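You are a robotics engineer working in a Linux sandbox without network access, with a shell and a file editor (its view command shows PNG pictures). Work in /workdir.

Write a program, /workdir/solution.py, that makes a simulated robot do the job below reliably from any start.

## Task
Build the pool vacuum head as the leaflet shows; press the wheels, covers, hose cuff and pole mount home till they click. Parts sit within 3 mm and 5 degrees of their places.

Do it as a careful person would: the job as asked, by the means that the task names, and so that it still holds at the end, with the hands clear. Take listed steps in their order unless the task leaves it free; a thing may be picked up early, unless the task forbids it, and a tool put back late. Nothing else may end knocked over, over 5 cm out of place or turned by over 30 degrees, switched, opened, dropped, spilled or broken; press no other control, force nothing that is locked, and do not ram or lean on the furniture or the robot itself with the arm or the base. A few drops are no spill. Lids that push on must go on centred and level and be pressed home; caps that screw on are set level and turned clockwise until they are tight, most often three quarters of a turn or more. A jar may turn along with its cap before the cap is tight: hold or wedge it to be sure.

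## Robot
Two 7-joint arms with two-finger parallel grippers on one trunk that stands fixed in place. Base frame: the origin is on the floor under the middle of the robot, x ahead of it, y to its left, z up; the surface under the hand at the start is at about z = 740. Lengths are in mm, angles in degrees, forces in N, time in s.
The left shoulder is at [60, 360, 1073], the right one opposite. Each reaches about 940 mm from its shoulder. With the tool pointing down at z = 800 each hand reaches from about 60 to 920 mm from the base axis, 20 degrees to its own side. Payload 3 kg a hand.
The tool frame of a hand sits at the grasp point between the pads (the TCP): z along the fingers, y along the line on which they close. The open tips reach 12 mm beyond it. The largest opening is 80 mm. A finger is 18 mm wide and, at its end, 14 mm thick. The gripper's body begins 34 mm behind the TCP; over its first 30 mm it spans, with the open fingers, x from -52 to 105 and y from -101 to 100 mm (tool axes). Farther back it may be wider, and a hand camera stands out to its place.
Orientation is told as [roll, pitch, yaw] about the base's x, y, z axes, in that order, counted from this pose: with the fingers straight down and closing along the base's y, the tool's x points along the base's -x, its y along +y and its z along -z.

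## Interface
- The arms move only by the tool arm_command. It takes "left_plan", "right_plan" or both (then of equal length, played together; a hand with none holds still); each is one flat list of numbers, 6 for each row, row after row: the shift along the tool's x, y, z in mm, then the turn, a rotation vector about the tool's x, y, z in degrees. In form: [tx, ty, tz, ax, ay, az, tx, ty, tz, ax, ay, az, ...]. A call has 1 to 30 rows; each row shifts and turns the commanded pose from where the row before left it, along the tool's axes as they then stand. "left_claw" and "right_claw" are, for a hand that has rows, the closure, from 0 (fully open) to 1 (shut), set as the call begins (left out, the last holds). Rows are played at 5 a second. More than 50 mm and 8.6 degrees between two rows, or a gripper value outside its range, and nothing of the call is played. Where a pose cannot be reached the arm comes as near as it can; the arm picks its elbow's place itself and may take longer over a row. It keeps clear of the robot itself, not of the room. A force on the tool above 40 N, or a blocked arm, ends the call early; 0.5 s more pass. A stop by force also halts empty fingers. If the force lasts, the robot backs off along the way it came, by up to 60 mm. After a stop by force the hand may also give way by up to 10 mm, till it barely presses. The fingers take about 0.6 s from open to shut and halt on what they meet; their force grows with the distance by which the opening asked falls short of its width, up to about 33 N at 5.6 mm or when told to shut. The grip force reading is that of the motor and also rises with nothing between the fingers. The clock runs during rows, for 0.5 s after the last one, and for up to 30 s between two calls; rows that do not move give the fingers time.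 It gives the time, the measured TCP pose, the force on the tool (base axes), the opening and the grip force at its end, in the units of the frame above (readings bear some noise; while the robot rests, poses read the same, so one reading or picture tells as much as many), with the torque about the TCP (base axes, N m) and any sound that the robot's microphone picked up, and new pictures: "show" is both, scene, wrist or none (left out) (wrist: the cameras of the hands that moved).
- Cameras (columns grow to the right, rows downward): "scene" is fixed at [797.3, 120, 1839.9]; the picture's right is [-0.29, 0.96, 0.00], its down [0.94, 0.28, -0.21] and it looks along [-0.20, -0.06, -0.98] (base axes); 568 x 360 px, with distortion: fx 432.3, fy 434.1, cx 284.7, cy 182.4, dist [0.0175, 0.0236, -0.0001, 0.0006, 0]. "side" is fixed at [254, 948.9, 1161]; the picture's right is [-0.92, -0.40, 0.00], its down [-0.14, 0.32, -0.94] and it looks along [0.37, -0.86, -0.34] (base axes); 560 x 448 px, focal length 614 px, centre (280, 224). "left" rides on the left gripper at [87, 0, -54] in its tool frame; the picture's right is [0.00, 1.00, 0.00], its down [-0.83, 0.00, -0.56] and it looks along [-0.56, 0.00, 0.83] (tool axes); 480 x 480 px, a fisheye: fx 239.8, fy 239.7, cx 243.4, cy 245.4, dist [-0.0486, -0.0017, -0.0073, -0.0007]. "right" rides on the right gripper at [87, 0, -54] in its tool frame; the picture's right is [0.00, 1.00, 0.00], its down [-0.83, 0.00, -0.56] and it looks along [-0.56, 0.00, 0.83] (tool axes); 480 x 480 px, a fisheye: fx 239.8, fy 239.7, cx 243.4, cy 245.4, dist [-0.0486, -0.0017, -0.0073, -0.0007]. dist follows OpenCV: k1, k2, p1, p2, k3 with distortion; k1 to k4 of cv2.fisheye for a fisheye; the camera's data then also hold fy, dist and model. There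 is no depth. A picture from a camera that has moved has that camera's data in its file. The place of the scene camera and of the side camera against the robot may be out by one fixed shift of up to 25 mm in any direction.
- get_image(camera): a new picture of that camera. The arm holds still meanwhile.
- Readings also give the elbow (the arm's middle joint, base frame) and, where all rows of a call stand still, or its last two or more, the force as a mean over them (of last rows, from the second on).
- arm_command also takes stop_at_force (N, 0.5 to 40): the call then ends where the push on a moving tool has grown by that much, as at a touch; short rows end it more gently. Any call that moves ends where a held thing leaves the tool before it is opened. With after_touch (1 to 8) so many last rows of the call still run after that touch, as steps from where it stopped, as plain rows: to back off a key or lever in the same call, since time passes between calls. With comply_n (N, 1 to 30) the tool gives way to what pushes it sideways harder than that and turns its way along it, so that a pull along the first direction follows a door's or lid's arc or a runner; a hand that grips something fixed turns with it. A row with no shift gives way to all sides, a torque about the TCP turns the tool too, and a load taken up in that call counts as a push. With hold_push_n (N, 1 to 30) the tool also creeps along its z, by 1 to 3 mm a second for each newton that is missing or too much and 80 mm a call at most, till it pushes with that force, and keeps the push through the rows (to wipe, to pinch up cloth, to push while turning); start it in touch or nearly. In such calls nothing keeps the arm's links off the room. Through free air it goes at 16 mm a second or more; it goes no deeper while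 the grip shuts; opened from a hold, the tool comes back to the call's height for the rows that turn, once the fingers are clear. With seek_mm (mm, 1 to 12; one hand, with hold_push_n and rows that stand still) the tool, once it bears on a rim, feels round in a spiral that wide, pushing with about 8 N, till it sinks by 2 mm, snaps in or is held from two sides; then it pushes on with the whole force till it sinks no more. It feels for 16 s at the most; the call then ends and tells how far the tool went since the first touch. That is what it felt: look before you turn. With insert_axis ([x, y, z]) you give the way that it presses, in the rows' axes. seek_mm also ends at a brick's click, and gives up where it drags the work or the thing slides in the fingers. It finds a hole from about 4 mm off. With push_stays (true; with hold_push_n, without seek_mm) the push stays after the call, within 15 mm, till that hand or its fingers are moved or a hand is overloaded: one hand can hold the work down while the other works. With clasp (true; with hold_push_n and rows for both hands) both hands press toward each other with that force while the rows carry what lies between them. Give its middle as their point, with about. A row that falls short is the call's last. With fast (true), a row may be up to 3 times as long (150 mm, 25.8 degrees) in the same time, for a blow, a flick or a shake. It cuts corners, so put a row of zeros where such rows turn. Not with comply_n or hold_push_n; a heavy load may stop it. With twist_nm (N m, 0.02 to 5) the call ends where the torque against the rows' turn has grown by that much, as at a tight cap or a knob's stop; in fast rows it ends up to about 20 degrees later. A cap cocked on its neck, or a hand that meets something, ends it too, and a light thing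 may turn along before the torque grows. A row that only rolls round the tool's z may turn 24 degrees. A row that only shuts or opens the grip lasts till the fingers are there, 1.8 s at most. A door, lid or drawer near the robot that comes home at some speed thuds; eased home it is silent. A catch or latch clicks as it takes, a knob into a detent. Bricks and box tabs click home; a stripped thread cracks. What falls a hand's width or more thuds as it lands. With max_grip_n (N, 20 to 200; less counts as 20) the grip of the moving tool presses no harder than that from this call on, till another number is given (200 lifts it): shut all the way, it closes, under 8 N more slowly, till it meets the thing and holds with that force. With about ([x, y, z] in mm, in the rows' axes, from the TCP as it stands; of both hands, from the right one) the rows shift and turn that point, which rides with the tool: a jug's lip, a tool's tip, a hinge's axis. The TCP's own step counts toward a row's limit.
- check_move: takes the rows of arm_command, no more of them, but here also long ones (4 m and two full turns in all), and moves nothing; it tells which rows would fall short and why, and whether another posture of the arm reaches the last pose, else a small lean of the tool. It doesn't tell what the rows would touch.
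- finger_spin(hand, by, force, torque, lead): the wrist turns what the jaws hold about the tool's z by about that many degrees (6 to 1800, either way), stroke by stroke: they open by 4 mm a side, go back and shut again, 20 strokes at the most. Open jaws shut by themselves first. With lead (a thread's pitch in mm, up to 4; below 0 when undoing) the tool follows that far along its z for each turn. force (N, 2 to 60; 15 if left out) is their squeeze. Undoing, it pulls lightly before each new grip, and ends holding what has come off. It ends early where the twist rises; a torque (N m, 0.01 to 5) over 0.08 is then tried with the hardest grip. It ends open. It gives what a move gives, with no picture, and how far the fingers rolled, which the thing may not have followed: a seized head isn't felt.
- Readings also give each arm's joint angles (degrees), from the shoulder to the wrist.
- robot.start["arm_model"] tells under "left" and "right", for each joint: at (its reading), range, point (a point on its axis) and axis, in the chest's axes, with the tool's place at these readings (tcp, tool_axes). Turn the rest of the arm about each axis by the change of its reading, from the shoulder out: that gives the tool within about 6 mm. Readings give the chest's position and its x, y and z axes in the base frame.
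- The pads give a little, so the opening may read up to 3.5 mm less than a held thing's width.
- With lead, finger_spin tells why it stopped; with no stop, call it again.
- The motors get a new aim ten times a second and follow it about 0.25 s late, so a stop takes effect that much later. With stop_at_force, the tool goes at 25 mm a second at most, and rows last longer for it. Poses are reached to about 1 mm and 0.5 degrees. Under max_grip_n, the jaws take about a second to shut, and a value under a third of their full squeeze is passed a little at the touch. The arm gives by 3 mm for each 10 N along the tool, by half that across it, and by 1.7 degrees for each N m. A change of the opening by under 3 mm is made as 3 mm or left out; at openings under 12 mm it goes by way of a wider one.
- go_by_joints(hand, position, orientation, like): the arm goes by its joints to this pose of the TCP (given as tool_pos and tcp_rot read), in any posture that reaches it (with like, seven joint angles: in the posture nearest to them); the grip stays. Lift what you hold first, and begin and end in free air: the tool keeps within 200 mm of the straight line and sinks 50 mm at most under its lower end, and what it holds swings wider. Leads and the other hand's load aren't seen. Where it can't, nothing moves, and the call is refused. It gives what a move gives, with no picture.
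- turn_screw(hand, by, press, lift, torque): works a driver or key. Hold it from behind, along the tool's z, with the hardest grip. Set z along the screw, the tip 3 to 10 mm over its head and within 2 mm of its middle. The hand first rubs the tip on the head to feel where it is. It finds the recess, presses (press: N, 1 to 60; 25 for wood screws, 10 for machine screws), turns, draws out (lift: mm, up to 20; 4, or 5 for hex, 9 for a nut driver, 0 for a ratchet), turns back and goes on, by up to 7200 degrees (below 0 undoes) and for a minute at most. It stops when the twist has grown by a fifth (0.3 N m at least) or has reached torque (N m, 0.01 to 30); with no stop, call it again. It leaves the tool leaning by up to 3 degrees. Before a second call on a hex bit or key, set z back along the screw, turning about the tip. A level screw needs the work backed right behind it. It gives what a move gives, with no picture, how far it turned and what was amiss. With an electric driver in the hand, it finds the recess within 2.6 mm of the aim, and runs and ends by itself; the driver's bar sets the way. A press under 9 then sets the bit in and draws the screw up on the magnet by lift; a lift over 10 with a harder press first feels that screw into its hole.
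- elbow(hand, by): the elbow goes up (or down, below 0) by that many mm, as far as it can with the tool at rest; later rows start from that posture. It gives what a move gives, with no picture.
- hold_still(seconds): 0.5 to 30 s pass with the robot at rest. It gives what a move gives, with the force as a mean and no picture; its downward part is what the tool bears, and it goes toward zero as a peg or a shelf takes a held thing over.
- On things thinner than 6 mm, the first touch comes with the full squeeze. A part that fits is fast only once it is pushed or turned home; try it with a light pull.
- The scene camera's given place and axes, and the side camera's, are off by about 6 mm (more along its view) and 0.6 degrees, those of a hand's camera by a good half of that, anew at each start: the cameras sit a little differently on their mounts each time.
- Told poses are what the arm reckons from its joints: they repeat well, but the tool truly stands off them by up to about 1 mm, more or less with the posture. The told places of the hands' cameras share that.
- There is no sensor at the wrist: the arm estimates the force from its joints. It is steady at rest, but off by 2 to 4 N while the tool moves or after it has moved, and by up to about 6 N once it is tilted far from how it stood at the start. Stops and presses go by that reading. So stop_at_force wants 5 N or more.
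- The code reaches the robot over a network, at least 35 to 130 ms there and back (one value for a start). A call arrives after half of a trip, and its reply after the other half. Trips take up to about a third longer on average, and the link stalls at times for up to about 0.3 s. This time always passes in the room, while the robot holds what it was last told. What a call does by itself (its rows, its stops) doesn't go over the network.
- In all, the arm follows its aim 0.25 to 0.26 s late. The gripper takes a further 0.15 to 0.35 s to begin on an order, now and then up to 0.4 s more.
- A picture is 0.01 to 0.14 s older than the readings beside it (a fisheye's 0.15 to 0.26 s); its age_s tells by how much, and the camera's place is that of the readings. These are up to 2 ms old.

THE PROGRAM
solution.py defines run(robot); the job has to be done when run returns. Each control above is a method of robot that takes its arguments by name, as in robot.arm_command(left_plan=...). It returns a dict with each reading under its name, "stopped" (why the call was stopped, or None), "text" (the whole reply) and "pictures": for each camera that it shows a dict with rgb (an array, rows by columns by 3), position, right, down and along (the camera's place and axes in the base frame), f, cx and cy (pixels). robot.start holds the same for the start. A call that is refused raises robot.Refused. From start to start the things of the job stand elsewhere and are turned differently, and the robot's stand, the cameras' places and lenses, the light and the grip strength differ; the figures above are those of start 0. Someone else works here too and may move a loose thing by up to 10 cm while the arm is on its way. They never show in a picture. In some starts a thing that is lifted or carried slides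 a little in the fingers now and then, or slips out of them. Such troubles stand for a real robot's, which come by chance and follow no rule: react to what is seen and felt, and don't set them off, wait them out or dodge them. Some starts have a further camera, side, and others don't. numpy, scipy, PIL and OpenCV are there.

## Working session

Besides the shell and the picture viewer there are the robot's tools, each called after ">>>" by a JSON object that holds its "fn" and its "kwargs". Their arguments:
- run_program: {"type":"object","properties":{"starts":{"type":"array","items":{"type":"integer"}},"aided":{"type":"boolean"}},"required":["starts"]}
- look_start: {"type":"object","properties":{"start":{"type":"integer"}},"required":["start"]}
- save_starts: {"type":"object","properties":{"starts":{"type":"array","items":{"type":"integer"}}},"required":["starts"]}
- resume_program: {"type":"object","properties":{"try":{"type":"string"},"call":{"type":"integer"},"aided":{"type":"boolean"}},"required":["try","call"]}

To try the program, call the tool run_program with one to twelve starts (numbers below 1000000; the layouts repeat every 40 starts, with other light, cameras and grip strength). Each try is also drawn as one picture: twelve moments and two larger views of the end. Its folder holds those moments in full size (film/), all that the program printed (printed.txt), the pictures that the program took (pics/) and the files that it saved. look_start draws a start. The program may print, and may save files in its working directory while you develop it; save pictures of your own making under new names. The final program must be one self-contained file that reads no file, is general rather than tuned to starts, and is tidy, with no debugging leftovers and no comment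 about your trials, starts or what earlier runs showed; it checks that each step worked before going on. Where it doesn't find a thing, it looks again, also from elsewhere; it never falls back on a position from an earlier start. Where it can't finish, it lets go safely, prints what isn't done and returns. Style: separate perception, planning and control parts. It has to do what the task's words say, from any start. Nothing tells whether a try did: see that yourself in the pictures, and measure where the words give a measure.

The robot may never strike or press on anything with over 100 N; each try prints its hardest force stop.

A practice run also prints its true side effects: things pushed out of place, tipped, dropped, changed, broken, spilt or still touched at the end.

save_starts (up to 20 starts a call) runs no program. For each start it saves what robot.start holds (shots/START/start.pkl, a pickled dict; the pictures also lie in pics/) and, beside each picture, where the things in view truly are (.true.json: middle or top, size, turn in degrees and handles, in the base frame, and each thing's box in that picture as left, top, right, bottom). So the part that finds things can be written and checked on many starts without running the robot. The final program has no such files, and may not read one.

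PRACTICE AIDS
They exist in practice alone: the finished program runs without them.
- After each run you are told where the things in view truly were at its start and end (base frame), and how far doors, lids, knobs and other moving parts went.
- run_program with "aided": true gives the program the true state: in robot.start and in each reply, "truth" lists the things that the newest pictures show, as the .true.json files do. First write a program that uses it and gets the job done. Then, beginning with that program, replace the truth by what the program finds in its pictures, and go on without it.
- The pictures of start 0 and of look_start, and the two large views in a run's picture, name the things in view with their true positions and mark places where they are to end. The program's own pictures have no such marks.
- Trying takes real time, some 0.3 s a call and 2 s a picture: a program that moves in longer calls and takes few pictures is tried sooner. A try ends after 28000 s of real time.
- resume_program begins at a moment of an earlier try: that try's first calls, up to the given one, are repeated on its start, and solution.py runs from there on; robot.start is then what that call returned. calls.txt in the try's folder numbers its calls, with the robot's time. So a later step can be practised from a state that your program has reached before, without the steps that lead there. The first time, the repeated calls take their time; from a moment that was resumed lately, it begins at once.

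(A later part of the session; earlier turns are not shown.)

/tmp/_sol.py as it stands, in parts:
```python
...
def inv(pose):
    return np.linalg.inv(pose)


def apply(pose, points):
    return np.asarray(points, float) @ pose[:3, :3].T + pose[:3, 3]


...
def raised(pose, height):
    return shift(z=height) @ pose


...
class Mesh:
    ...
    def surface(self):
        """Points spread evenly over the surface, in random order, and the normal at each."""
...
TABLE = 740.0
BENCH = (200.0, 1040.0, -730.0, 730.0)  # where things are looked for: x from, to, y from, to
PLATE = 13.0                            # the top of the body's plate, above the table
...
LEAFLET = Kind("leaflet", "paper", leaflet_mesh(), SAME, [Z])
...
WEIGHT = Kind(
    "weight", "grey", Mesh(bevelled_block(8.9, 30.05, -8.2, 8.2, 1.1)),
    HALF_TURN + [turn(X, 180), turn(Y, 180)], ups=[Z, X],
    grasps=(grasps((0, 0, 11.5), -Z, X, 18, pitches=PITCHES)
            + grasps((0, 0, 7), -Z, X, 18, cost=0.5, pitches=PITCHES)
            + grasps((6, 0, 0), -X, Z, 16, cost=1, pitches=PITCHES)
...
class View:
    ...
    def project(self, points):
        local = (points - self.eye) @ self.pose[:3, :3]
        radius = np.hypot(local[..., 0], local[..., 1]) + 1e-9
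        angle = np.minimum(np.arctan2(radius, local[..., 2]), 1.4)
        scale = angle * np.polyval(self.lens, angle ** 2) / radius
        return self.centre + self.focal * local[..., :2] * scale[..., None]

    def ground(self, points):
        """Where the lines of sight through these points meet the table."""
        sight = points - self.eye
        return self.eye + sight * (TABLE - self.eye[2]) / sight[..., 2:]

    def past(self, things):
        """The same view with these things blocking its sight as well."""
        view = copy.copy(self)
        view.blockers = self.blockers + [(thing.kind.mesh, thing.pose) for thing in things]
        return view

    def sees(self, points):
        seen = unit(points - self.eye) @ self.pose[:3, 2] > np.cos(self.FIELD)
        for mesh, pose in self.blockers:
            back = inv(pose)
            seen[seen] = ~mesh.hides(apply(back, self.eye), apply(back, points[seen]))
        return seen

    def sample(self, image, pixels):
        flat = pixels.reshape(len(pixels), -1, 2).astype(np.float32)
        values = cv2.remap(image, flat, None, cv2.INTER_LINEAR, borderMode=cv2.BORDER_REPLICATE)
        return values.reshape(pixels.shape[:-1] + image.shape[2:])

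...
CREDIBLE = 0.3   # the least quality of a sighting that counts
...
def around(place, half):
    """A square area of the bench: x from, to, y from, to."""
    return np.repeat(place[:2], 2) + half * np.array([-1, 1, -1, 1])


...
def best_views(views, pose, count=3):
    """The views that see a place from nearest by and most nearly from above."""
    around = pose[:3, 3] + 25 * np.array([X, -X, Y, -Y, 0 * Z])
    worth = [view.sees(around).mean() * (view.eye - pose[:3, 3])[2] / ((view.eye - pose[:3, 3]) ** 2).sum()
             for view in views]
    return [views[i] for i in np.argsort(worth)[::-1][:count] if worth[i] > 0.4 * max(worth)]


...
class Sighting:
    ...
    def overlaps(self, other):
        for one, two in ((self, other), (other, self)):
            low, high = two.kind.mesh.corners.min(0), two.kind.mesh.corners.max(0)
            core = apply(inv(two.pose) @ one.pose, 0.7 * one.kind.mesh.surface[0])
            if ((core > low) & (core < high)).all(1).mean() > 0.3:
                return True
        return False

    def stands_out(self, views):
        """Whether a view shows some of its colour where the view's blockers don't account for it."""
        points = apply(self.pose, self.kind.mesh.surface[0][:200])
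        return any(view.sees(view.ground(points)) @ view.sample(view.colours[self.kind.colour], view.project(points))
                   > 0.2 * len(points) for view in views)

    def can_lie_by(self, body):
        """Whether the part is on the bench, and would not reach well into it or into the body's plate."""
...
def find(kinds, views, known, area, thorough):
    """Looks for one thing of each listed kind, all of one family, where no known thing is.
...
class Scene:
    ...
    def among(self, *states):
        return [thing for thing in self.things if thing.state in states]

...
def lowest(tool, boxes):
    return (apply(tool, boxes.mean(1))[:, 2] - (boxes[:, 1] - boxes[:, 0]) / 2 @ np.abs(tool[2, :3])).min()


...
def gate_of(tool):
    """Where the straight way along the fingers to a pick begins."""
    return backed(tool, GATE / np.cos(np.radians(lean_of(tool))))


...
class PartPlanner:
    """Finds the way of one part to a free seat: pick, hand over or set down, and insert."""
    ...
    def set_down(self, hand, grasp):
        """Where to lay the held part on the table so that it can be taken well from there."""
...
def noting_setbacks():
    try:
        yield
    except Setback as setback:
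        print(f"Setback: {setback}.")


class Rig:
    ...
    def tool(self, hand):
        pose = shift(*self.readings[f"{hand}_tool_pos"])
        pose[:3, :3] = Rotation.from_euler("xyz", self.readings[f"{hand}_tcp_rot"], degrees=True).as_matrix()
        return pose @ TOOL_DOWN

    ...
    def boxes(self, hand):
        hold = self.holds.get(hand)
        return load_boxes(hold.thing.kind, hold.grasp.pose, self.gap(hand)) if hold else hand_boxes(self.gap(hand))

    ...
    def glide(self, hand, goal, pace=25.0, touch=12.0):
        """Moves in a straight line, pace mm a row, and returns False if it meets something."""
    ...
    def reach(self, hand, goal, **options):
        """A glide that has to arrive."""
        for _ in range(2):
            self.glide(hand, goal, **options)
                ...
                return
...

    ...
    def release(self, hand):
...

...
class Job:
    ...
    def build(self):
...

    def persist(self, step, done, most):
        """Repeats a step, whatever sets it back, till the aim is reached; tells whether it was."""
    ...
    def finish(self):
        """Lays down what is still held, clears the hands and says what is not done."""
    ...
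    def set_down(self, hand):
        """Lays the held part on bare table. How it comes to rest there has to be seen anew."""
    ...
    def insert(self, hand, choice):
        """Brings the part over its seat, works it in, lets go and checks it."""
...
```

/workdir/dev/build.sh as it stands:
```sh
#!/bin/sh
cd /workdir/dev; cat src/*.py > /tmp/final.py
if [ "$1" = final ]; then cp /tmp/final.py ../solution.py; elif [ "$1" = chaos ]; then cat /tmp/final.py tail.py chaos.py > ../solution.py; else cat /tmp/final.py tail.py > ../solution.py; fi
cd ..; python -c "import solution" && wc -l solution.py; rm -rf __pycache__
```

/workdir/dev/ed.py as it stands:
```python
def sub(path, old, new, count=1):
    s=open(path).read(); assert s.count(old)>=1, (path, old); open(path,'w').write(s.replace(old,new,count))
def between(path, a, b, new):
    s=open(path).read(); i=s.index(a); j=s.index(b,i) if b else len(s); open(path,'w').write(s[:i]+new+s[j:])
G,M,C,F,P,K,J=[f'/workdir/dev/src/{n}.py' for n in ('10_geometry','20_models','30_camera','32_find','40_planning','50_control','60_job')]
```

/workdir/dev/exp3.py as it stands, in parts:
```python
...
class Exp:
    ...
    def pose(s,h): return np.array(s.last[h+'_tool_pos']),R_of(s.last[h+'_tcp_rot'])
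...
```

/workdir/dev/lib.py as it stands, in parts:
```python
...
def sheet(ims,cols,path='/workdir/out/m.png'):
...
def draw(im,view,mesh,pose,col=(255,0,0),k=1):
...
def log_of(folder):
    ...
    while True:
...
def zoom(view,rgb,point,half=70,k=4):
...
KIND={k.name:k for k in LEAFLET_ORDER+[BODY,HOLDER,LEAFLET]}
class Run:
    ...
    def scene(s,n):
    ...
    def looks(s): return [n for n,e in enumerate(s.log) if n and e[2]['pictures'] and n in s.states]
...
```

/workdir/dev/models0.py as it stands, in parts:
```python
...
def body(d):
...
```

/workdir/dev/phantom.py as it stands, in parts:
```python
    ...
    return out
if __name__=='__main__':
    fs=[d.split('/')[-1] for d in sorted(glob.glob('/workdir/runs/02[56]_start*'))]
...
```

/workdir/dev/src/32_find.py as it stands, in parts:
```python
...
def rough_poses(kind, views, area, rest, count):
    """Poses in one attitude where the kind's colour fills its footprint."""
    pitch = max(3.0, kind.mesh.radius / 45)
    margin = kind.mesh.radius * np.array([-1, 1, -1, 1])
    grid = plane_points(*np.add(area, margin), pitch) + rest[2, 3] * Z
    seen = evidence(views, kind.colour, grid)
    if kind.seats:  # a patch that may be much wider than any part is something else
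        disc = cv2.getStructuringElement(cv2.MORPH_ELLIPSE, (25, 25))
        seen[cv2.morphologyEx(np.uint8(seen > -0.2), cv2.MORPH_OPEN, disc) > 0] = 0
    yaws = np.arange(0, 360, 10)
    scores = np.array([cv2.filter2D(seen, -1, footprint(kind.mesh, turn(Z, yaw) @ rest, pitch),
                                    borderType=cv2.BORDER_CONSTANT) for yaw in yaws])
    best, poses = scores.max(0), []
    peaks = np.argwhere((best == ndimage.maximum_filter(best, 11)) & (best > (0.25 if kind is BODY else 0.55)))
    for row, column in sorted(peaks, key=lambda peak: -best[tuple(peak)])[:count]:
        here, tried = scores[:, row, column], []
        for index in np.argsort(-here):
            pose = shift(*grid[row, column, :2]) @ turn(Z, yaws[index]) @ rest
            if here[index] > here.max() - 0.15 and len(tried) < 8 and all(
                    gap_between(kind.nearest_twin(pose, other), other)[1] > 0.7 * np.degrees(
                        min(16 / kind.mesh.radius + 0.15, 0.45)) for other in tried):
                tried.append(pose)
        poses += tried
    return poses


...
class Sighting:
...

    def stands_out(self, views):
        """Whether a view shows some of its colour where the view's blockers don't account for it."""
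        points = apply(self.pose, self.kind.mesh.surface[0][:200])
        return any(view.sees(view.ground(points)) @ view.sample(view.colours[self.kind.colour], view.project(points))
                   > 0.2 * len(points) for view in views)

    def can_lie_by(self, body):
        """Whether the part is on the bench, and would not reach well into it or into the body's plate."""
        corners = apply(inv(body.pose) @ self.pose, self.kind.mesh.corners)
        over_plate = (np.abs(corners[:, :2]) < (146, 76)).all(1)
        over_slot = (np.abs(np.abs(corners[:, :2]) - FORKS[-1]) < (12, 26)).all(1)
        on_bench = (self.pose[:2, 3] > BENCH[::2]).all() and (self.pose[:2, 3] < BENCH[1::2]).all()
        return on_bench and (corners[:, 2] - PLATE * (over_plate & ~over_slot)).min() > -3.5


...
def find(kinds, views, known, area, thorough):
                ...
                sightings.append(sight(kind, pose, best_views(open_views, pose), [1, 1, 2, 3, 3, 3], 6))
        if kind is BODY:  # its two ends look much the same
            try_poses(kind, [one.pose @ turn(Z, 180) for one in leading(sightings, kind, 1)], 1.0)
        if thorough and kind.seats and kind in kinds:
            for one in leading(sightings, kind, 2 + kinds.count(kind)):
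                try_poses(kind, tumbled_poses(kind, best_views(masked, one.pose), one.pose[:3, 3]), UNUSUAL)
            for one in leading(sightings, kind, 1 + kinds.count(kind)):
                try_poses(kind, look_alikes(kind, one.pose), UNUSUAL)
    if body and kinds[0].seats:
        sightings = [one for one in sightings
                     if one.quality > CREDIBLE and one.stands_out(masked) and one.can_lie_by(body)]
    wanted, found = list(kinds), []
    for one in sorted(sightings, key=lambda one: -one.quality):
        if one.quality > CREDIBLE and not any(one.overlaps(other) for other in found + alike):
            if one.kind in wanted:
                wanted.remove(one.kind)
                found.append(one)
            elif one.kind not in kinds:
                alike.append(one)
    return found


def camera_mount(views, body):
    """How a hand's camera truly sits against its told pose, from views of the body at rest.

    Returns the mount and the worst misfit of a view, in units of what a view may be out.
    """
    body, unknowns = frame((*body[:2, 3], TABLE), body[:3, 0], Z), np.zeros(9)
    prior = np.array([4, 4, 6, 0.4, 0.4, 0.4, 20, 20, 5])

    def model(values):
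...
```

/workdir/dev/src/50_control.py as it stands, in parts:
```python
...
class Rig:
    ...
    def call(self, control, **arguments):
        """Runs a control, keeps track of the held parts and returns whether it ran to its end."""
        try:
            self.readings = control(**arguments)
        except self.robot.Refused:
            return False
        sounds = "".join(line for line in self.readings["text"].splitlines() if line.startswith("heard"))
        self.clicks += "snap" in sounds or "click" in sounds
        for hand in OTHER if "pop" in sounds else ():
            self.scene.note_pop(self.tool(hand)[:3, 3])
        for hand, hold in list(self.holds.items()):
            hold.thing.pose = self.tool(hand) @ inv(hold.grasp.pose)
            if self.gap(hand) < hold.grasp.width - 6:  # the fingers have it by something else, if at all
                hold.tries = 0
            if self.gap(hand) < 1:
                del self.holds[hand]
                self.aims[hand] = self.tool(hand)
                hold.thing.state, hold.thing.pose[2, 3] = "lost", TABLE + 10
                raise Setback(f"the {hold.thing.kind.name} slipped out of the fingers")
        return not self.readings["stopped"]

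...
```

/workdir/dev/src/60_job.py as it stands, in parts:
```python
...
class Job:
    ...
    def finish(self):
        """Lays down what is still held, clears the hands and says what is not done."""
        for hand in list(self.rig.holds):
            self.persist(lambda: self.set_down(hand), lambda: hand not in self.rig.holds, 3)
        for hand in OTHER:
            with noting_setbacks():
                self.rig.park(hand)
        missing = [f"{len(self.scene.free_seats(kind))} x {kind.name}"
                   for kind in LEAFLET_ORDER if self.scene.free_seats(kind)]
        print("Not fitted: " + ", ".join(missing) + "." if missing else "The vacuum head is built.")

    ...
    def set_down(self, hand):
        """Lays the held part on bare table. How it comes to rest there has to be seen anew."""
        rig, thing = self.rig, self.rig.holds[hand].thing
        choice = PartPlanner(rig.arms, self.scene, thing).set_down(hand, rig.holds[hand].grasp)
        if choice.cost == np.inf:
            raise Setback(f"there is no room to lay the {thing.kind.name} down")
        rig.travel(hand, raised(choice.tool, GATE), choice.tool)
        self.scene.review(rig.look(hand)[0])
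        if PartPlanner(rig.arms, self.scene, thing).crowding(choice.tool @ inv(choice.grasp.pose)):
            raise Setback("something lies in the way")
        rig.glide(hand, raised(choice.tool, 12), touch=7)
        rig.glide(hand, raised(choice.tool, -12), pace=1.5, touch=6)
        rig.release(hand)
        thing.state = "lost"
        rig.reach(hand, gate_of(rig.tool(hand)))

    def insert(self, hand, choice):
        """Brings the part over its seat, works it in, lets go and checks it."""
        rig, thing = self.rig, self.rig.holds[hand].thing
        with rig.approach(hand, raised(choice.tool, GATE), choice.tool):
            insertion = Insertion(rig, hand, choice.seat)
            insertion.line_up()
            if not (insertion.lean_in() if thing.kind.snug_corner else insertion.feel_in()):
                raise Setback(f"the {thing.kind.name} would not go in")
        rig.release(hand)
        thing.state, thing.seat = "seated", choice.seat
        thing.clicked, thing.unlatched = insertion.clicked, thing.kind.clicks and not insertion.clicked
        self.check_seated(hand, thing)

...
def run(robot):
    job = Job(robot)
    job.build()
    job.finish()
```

```bash
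cd /workdir/dev; cat > t.py <<'E'
exec(open('ed.py').read())
sub(F,'''        """Whether the part is on the bench, and would not reach well into it or into the body's plate."""''',
      '''        """Whether the part is on the bench, and neither floats nor reaches well into it or the body's plate."""''')
sub(F,'''        return on_bench and (corners[:, 2] - PLATE * (over_plate & ~over_slot)).min() > -3.5''',
      '''        return on_bench and -3.5 < (corners[:, 2] - PLATE * (over_plate & ~over_slot)).min() < 25''')
sub(F,'''    if kind.seats:  # a patch that may be much wider than any part is something else''','''    if kind.seats:  # a patch that is much wider than any part is something else''')
sub(F,'np.uint8(seen > -0.2)','np.uint8(seen > 0.2)')
between(F,'''    if body and kinds[0].seats:
        sightings = [one''','''def camera_mount''','''    wanted, found = list(kinds), []
    for one in sorted(sightings, key=lambda one: -one.quality):
        if one.quality <= CREDIBLE or any(one.overlaps(other) for other in found + alike):
            continue
        if body and one.kind.seats and not (one.can_lie_by(body) and one.stands_out(masked, found)):
            continue
        if one.kind in wanted:
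            wanted.remove(one.kind)
            found.append(one)
        elif one.kind not in kinds:
            alike.append(one)
    return found


''')
between(F,'''    def stands_out(self, views):''','''    def can_lie_by''','''    def stands_out(self, views, others):
        """Whether a view shows some of its colour where neither its blockers nor the others account for it."""
        points = apply(self.pose, self.kind.mesh.surface[0][:200])
        return any(view.past(others).sees(view.ground(points))
                   @ view.sample(view.colours[self.kind.colour], view.project(points)) > 0.2 * len(points)
                   for view in views)

''')
sub(K,'''        except self.robot.Refused:
            return False
        sounds''','''        except self.robot.Refused:
            return False
        if "left the tool" in self.readings["text"]:  # the fingers may still be on their way to shut on nothing
            later = self.robot.hold_still(seconds=1)
            self.readings = self.readings | {name: later[name] for name in later if name.endswith("finger_gap")}
        sounds''')
sub(J,'''        for hand in list(self.rig.holds):
            self.persist(lambda: self.set_down(hand), lambda: hand not in self.rig.holds, 3)
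''','''        for hand in list(self.rig.holds):
            if not self.persist(lambda: self.set_down(hand), lambda: hand not in self.rig.holds, 3):
                with noting_setbacks():
                    self.let_go(hand)
''')
between(J,'''        rig.glide(hand, raised(choice.tool, 12), touch=7)''','''    def insert(''','''        rig.glide(hand, raised(choice.tool, 12), touch=7)
        self.let_go(hand)

    def let_go(self, hand):
        """Lowers the held part till it bears on something, opens the fingers and draws them back."""
        rig, thing = self.rig, self.rig.holds[hand].thing
        drop = lowest(rig.tool(hand), rig.boxes(hand)) - TABLE + 12
        rig.glide(hand, raised(rig.aims[hand], -drop), pace=1.5, touch=6)
        rig.release(hand)
        thing.state = "lost"
        rig.reach(hand, gate_of(rig.tool(hand)))

''')
sub(J,'''        rig, thing = self.rig, self.rig.holds[hand].thing
        choice = PartPlanner(rig.arms, self.scene, thing).set_down''','''        rig, thing = self.rig, self.rig.holds[hand].thing
        choice = PartPlanner(rig.arms, self.scene, thing).set_down''')
sub(J,'''    job.build()
    job.finish()''','''    try:
        job.build()
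    finally:
        job.finish()''')
E
python t.py; diff -r /tmp/src_025 src; ./build.sh; export OMP_NUM_THREADS=1 OPENBLAS_NUM_THREADS=1; python bench.py > /tmp/bench_new.txt 2>&1; python phantom.py > /tmp/phantom_new.txt 2>&1
```

```text
diff -r /tmp/src_025/32_find.py src/32_find.py
84c84
<     if kind.seats:  # a patch that may be much wider than any part is something else
---
>     if kind.seats:  # a patch that is much wider than any part is something else
86c86
<         seen[cv2.morphologyEx(np.uint8(seen > -0.2), cv2.MORPH_OPEN, disc) > 0] = 0
---
>         seen[cv2.morphologyEx(np.uint8(seen > 0.2), cv2.MORPH_OPEN, disc) > 0] = 0
149,150c149,150
<     def stands_out(self, views):
<         """Whether a view shows some of its colour where the view's blockers don't account for it."""
---
>     def stands_out(self, views, others):
>         """Whether a view shows some of its colour where neither its blockers nor the others account for it."""
152,153c152,154
<         return any(view.sees(view.ground(points)) @ view.sample(view.colours[self.kind.colour], view.project(points))
<                    > 0.2 * len(points) for view in views)
---
>         return any(view.past(others).sees(view.ground(points))
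>                    @ view.sample(view.colours[self.kind.colour], view.project(points)) > 0.2 * len(points)
>                    for view in views)
156c157
<         """Whether the part is on the bench, and would not reach well into it or into the body's plate."""
---
>         """Whether the part is on the bench, and neither floats nor reaches well into it or the body's plate."""
161c162
<         return on_bench and (corners[:, 2] - PLATE * (over_plate & ~over_slot)).min() > -3.5
---
>         return on_bench and -3.5 < (corners[:, 2] - PLATE * (over_plate & ~over_slot)).min() < 25
261,263d261
<     if body and kinds[0].seats:
<         sightings = [one for one in sightings
<                      if one.quality > CREDIBLE and one.stands_out(masked) and one.can_lie_by(body)]
266,271c264,272
<         if one.quality > CREDIBLE and not any(one.overlaps(other) for other in found + alike):
<             if one.kind in wanted:
<                 wanted.remove(one.kind)
<                 found.append(one)
<             elif one.kind not in kinds:
<                 alike.append(one)
---
>         if one.quality <= CREDIBLE or any(one.overlaps(other) for other in found + alike):
>             continue
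>         if body and one.kind.seats and not (one.can_lie_by(body) and one.stands_out(masked, found)):
>             continue
>         if one.kind in wanted:
>             wanted.remove(one.kind)
>             found.append(one)
>         elif one.kind not in kinds:
>             alike.append(one)
diff -r /tmp/src_025/50_control.py src/50_control.py
52a53,55
>         if "left the tool" in self.readings["text"]:  # the fingers may still be on their way to shut on nothing
>             later = self.robot.hold_still(seconds=1)
>             self.readings = self.readings | {name: later[name] for name in later if name.endswith("finger_gap")}
diff -r /tmp/src_025/60_job.py src/60_job.py
60c60,62
<             self.persist(lambda: self.set_down(hand), lambda: hand not in self.rig.holds, 3)
---
>             if not self.persist(lambda: self.set_down(hand), lambda: hand not in self.rig.holds, 3):
>                 with noting_setbacks():
>                     self.let_go(hand)
253c255,261
<         rig.glide(hand, raised(choice.tool, -12), pace=1.5, touch=6)
---
>         self.let_go(hand)
> 
>     def let_go(self, hand):
>         """Lowers the held part till it bears on something, opens the fingers and draws them back."""
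>         rig, thing = self.rig, self.rig.holds[hand].thing
>         drop = lowest(rig.tool(hand), rig.boxes(hand)) - TABLE + 12
>         rig.glide(hand, raised(rig.aims[hand], -drop), pace=1.5, touch=6)
308,309c316,319
<     job.build()
<     job.finish()
---
>     try:
>         job.build()
>     finally:
>         job.finish()
2233 solution.py
Still running in the background as job /tmp/bash_jobs.1000/a1e3524296f8 (pid 11330).
```

```bash
cat /tmp/phantom_new.txt | head -60; cat /tmp/bench_new.txt; cd /workdir/dev; cat > t.py <<'E'
from lib import *
log=log_of('026_start152')
print(log[140][2]['text'][-700:]); print('-----'); print([l for l in log[150][2]['text'].split('\n') if 'stop' in l], type(log[150][2]))
E
python t.py
```

```text
8 phantoms 1310 s
('025_start137', 39, 12, 'weight', [200.0, 376.0, 790.0], np.float64(0.57))
('025_start142', 39, 12, 'weight', [204.0, -374.0, 794.0], np.float64(0.33))
('025_start143', 39, 12, 'weight', [201.0, -372.0, 792.0], np.float64(0.41))
('025_start146', 39, 12, 'weight', [946.0, -238.0, 764.0], np.float64(0.55))
('025_start146', 39, 2, 'weight', [802.0, 29.0, 755.0], np.float64(0.48))
('026_start147', 39, 12, 'weight', [999.0, -100.0, 749.0], np.float64(0.39))
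('026_start149', 39, 12, 'pole mount', [201.0, 345.0, 816.0], np.float64(0.36))
('026_start151', 39, 12, 'weight', [215.0, -130.0, 789.0], np.float64(0.36))
wheel 19 ok 16 q ok [0.6  0.67 0.7 ] time 6
weight 24 ok 21 q ok [0.54 0.64 0.7 ] time 5
cover 12 ok 10 q ok [0.61 0.71 0.73] time 7
hose cuff 4 ok 4 q ok [0.54 0.61 0.7 ] time 8
pole mount 4 ok 4 q ok [0.52 0.54 0.65] time 9
   6 cover err 4 q0.74 tilt 77 true tilt 77 z 766.0
   12 weight err 4 q0.52 tilt 90 true tilt 89 z 769.0
   21 wheel none true tilt 70 z 755.0
   29 wheel none true tilt 107 z 755.0
   31 wheel err 14 q0.33 tilt 58 true tilt 107 z 755.0
   32 weight err 4 q0.69 tilt 83 true tilt 20 z 764.0
   40 weight err 5 q0.54 tilt 108 true tilt 90 z 762.0
   41 cover err 9 q0.63 tilt 75 true tilt 33 z 770.0
ft_ft_torque: [0.11, 0.06, -0.11]
left_finger_gap: 54.7
left_grasp_force: 0.1
left_joint angles: [-10.4, -43.5, -20.3, 161.9, -16.0, 60.6, 12.4]
left_elbow: [-104.1, 359.1, 1354.8]
right_tool_pos: [438.3, 143.2, 1169.6]
right_tcp_rot: [12.9, 27.0, -118.3]
right_wrist_force: [-0.2, -0.6, 1.0]
right_ft_torque: [0.31, -0.05, 0.04]
right_finger_gap: 0.0
right_grasp_force: 25.6
right_joint angles: [24.1, -2.4, 30.1, 116.1, -13.4, 38.5, -175.7]
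right_elbow: [96.1, -298.0, 1391.9]
chest position: [-0.2, -0.2, 1073.1]
chest axes: [[1.0, 0.0, 0.0002], [0.0, 1.0, 0.0001], [-0.0002, -0.0001, 1.0]]
heard: thud
stopped (right hand): the held thing left the tool; the commanded pose is now the measured one
-----
[] <class 'dict'>
```

```bash
cd /workdir/dev; cat > t.py <<'E'
from lib import *
import re
from multiprocessing import Pool
def one(a):
    f,K,cnt=a; K=KIND[K]
    R=Run(f); L=R.looks(); n=39; sc=R.scene(n)
    ns=[k for k in L if k<=n][:12] if cnt==12 else [k for k in L if k<=n][-2:]
    area=BENCH if cnt==12 else np.clip(around(sc.body.pose[:3,3],200),np.repeat(BENCH[::2],2),np.repeat(BENCH[1::2],2))
    vs=[R.view(k) for k in ns]; known=[t for t in sc.things if t.pose is not None]
    o,=find([K],vs,known,area,True)
    print(f,o.pose[:3,3].round(),'lowest',round(apply(o.pose,K.mesh.corners)[:,2].min()-740,1),'leaflet',sc.leaflet.pose is not None and (inv(sc.leaflet.pose)@o.pose)[:3,3].round())
    ims=[]
    for v in best_views(vs,o.pose)[:2]:
        im,sl=zoom(v,v.rgb,o.pose[:3,3],50,4); draw(im,v,K.mesh,o.pose,k=4)
        if sc.leaflet.pose is not None: draw(im,v,LEAFLET.mesh,sc.leaflet.pose,(0,0,255),k=4)
        ims.append(im[sl])
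    return (ims*2)[:2]
if __name__=='__main__':
    with Pool(2) as p: r=p.map(one,[('025_start137','weight',12),('025_start143','weight',12),('025_start146','weight',12),('025_start146','weight',2),('026_start147','weight',12),('026_start149','pole mount',12),('026_start151','weight',12),('025_start142','weight',12)],1)
    sheet(sum(r,[]),4)
E
export OMP_NUM_THREADS=1 OPENBLAS_NUM_THREADS=1; python t.py
```

```text
025_start137 [200. 376. 790.] lowest 18.6 leaflet [-329. -787.   51.]
025_start146 [ 946. -238.  764.] lowest 6.8 leaflet [214.  23.  33.]
026_start149 [201. 345. 816.] lowest 23.3 leaflet [-163. -744.   81.]
025_start142 [ 204. -374.  794.] lowest 22.4 leaflet [ 267. -863.   54.]
```

View /workdir/out/m.png

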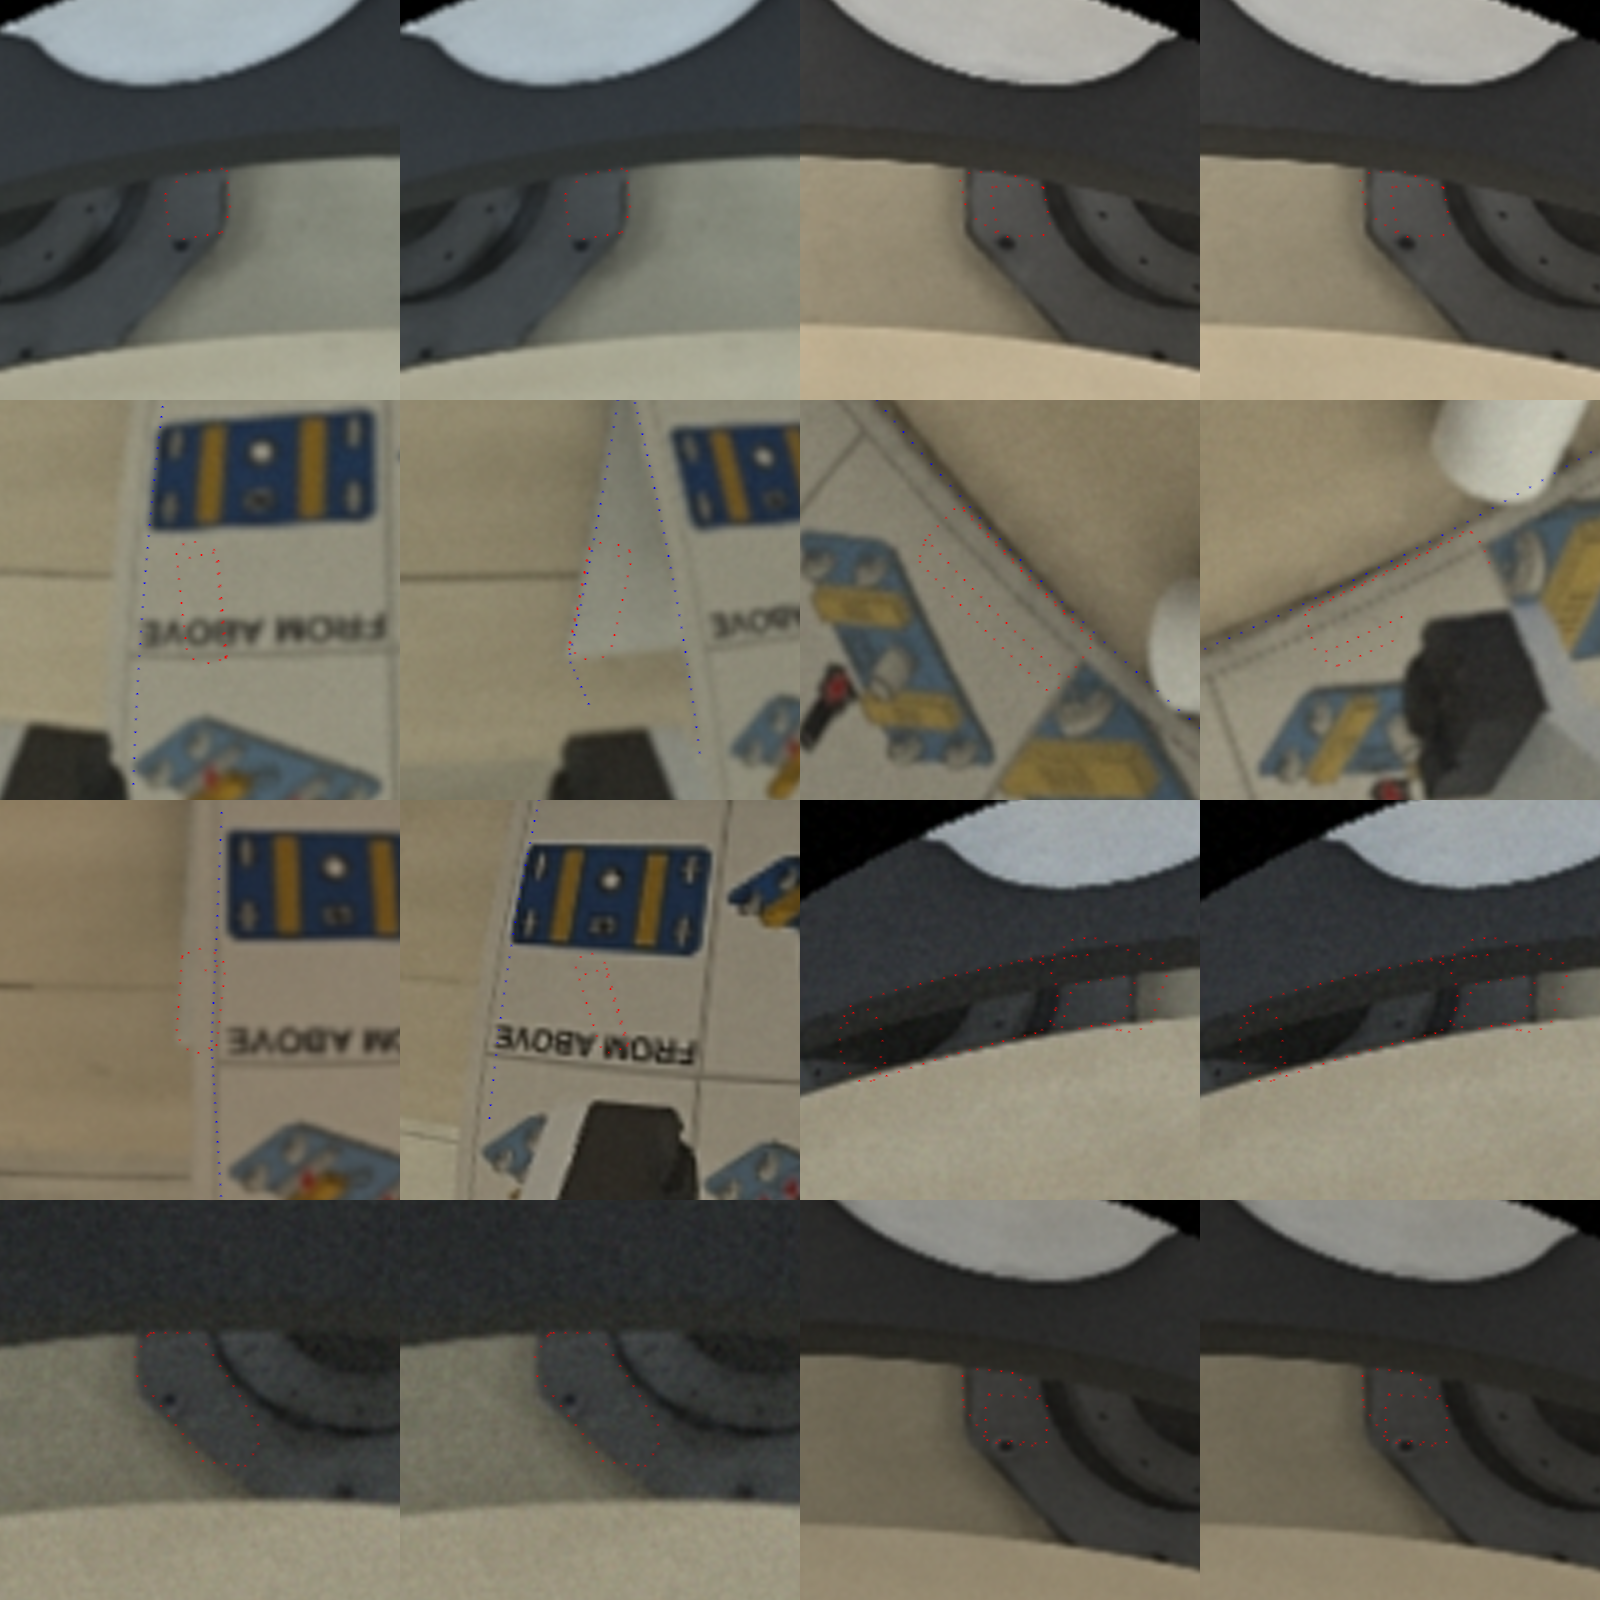

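```bash
cd /workdir/dev; cat > t.py <<'E'
exec(open('ed.py').read())
sub(F,'''        return on_bench and -3.5 < (corners[:, 2] - PLATE * (over_plate & ~over_slot)).min() < 25''',
      '''        clearance = (corners[:, 2] - PLATE * (over_plate & ~over_slot)).min()
        return on_bench and -3.5 < clearance < (25 if over_plate.any() else 14)''')
sub(K,'''        if "left the tool" in self.readings["text"]:  # the fingers may still be on their way to shut on nothing
''','''        if "left the tool" in str(self.readings["stopped"]):  # the fingers may still be shutting on nothing
''')
sub(J,'''        drop = lowest(rig.tool(hand), rig.boxes(hand)) - TABLE + 12
        rig.glide(hand, raised(rig.aims[hand], -drop), pace=1.5, touch=6)''','''        height = apply(thing.pose, thing.kind.mesh.corners)[:, 2].min() - TABLE
        rig.glide(hand, raised(rig.aims[hand], -height - 12), pace=1.5, touch=6)''')
E
python t.py; ./build.sh; cat > t.py <<'E'
from lib import *
R=Run('027_start160')
sc=R.scene(235)
vs=[R.view(n) for n in (240,242,244,246,248,250,253,255,257,259,261,263)]
for th in (False,True): print([(o.pose[:3,3].round(),round(o.quality,2)) for o in find([WEIGHT],vs,sc.among('loose','seated'),BENCH,th)])
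for n,ns in ((669,(667,669)),(742,(740,742)),(782,(780,782))):
    sc=R.scene(n); ns=[k for k in R.looks() if k<=n][-2:]; lost=[t for t in sc.among('lost') if t.kind is WEIGHT]
    print(n,len(lost),[(o.pose[:3,3].round(),round(o.quality,2)) for o in find([WEIGHT]*2,[R.view(k) for k in ns],[t for t in sc.among('loose','seated') if not (t.kind is WEIGHT and t.state=='loose' and t.pose[0,3]<500)],(200,700,-250,200),True)])
E
python t.py
```

```text
2234 solution.py
[(array([839., 126., 749.]), np.float64(0.62))]
[(array([839., 126., 749.]), np.float64(0.64))]
669 1 [(array([481.,  -0., 749.]), np.float64(0.74))]
742 1 [(array([399., -53., 749.]), np.float64(0.82))]
782 1 [(array([400., -52., 749.]), np.float64(0.78))]
```

```bash
cd /workdir/dev; ./build.sh chaos
```

```text
2261 solution.py
```

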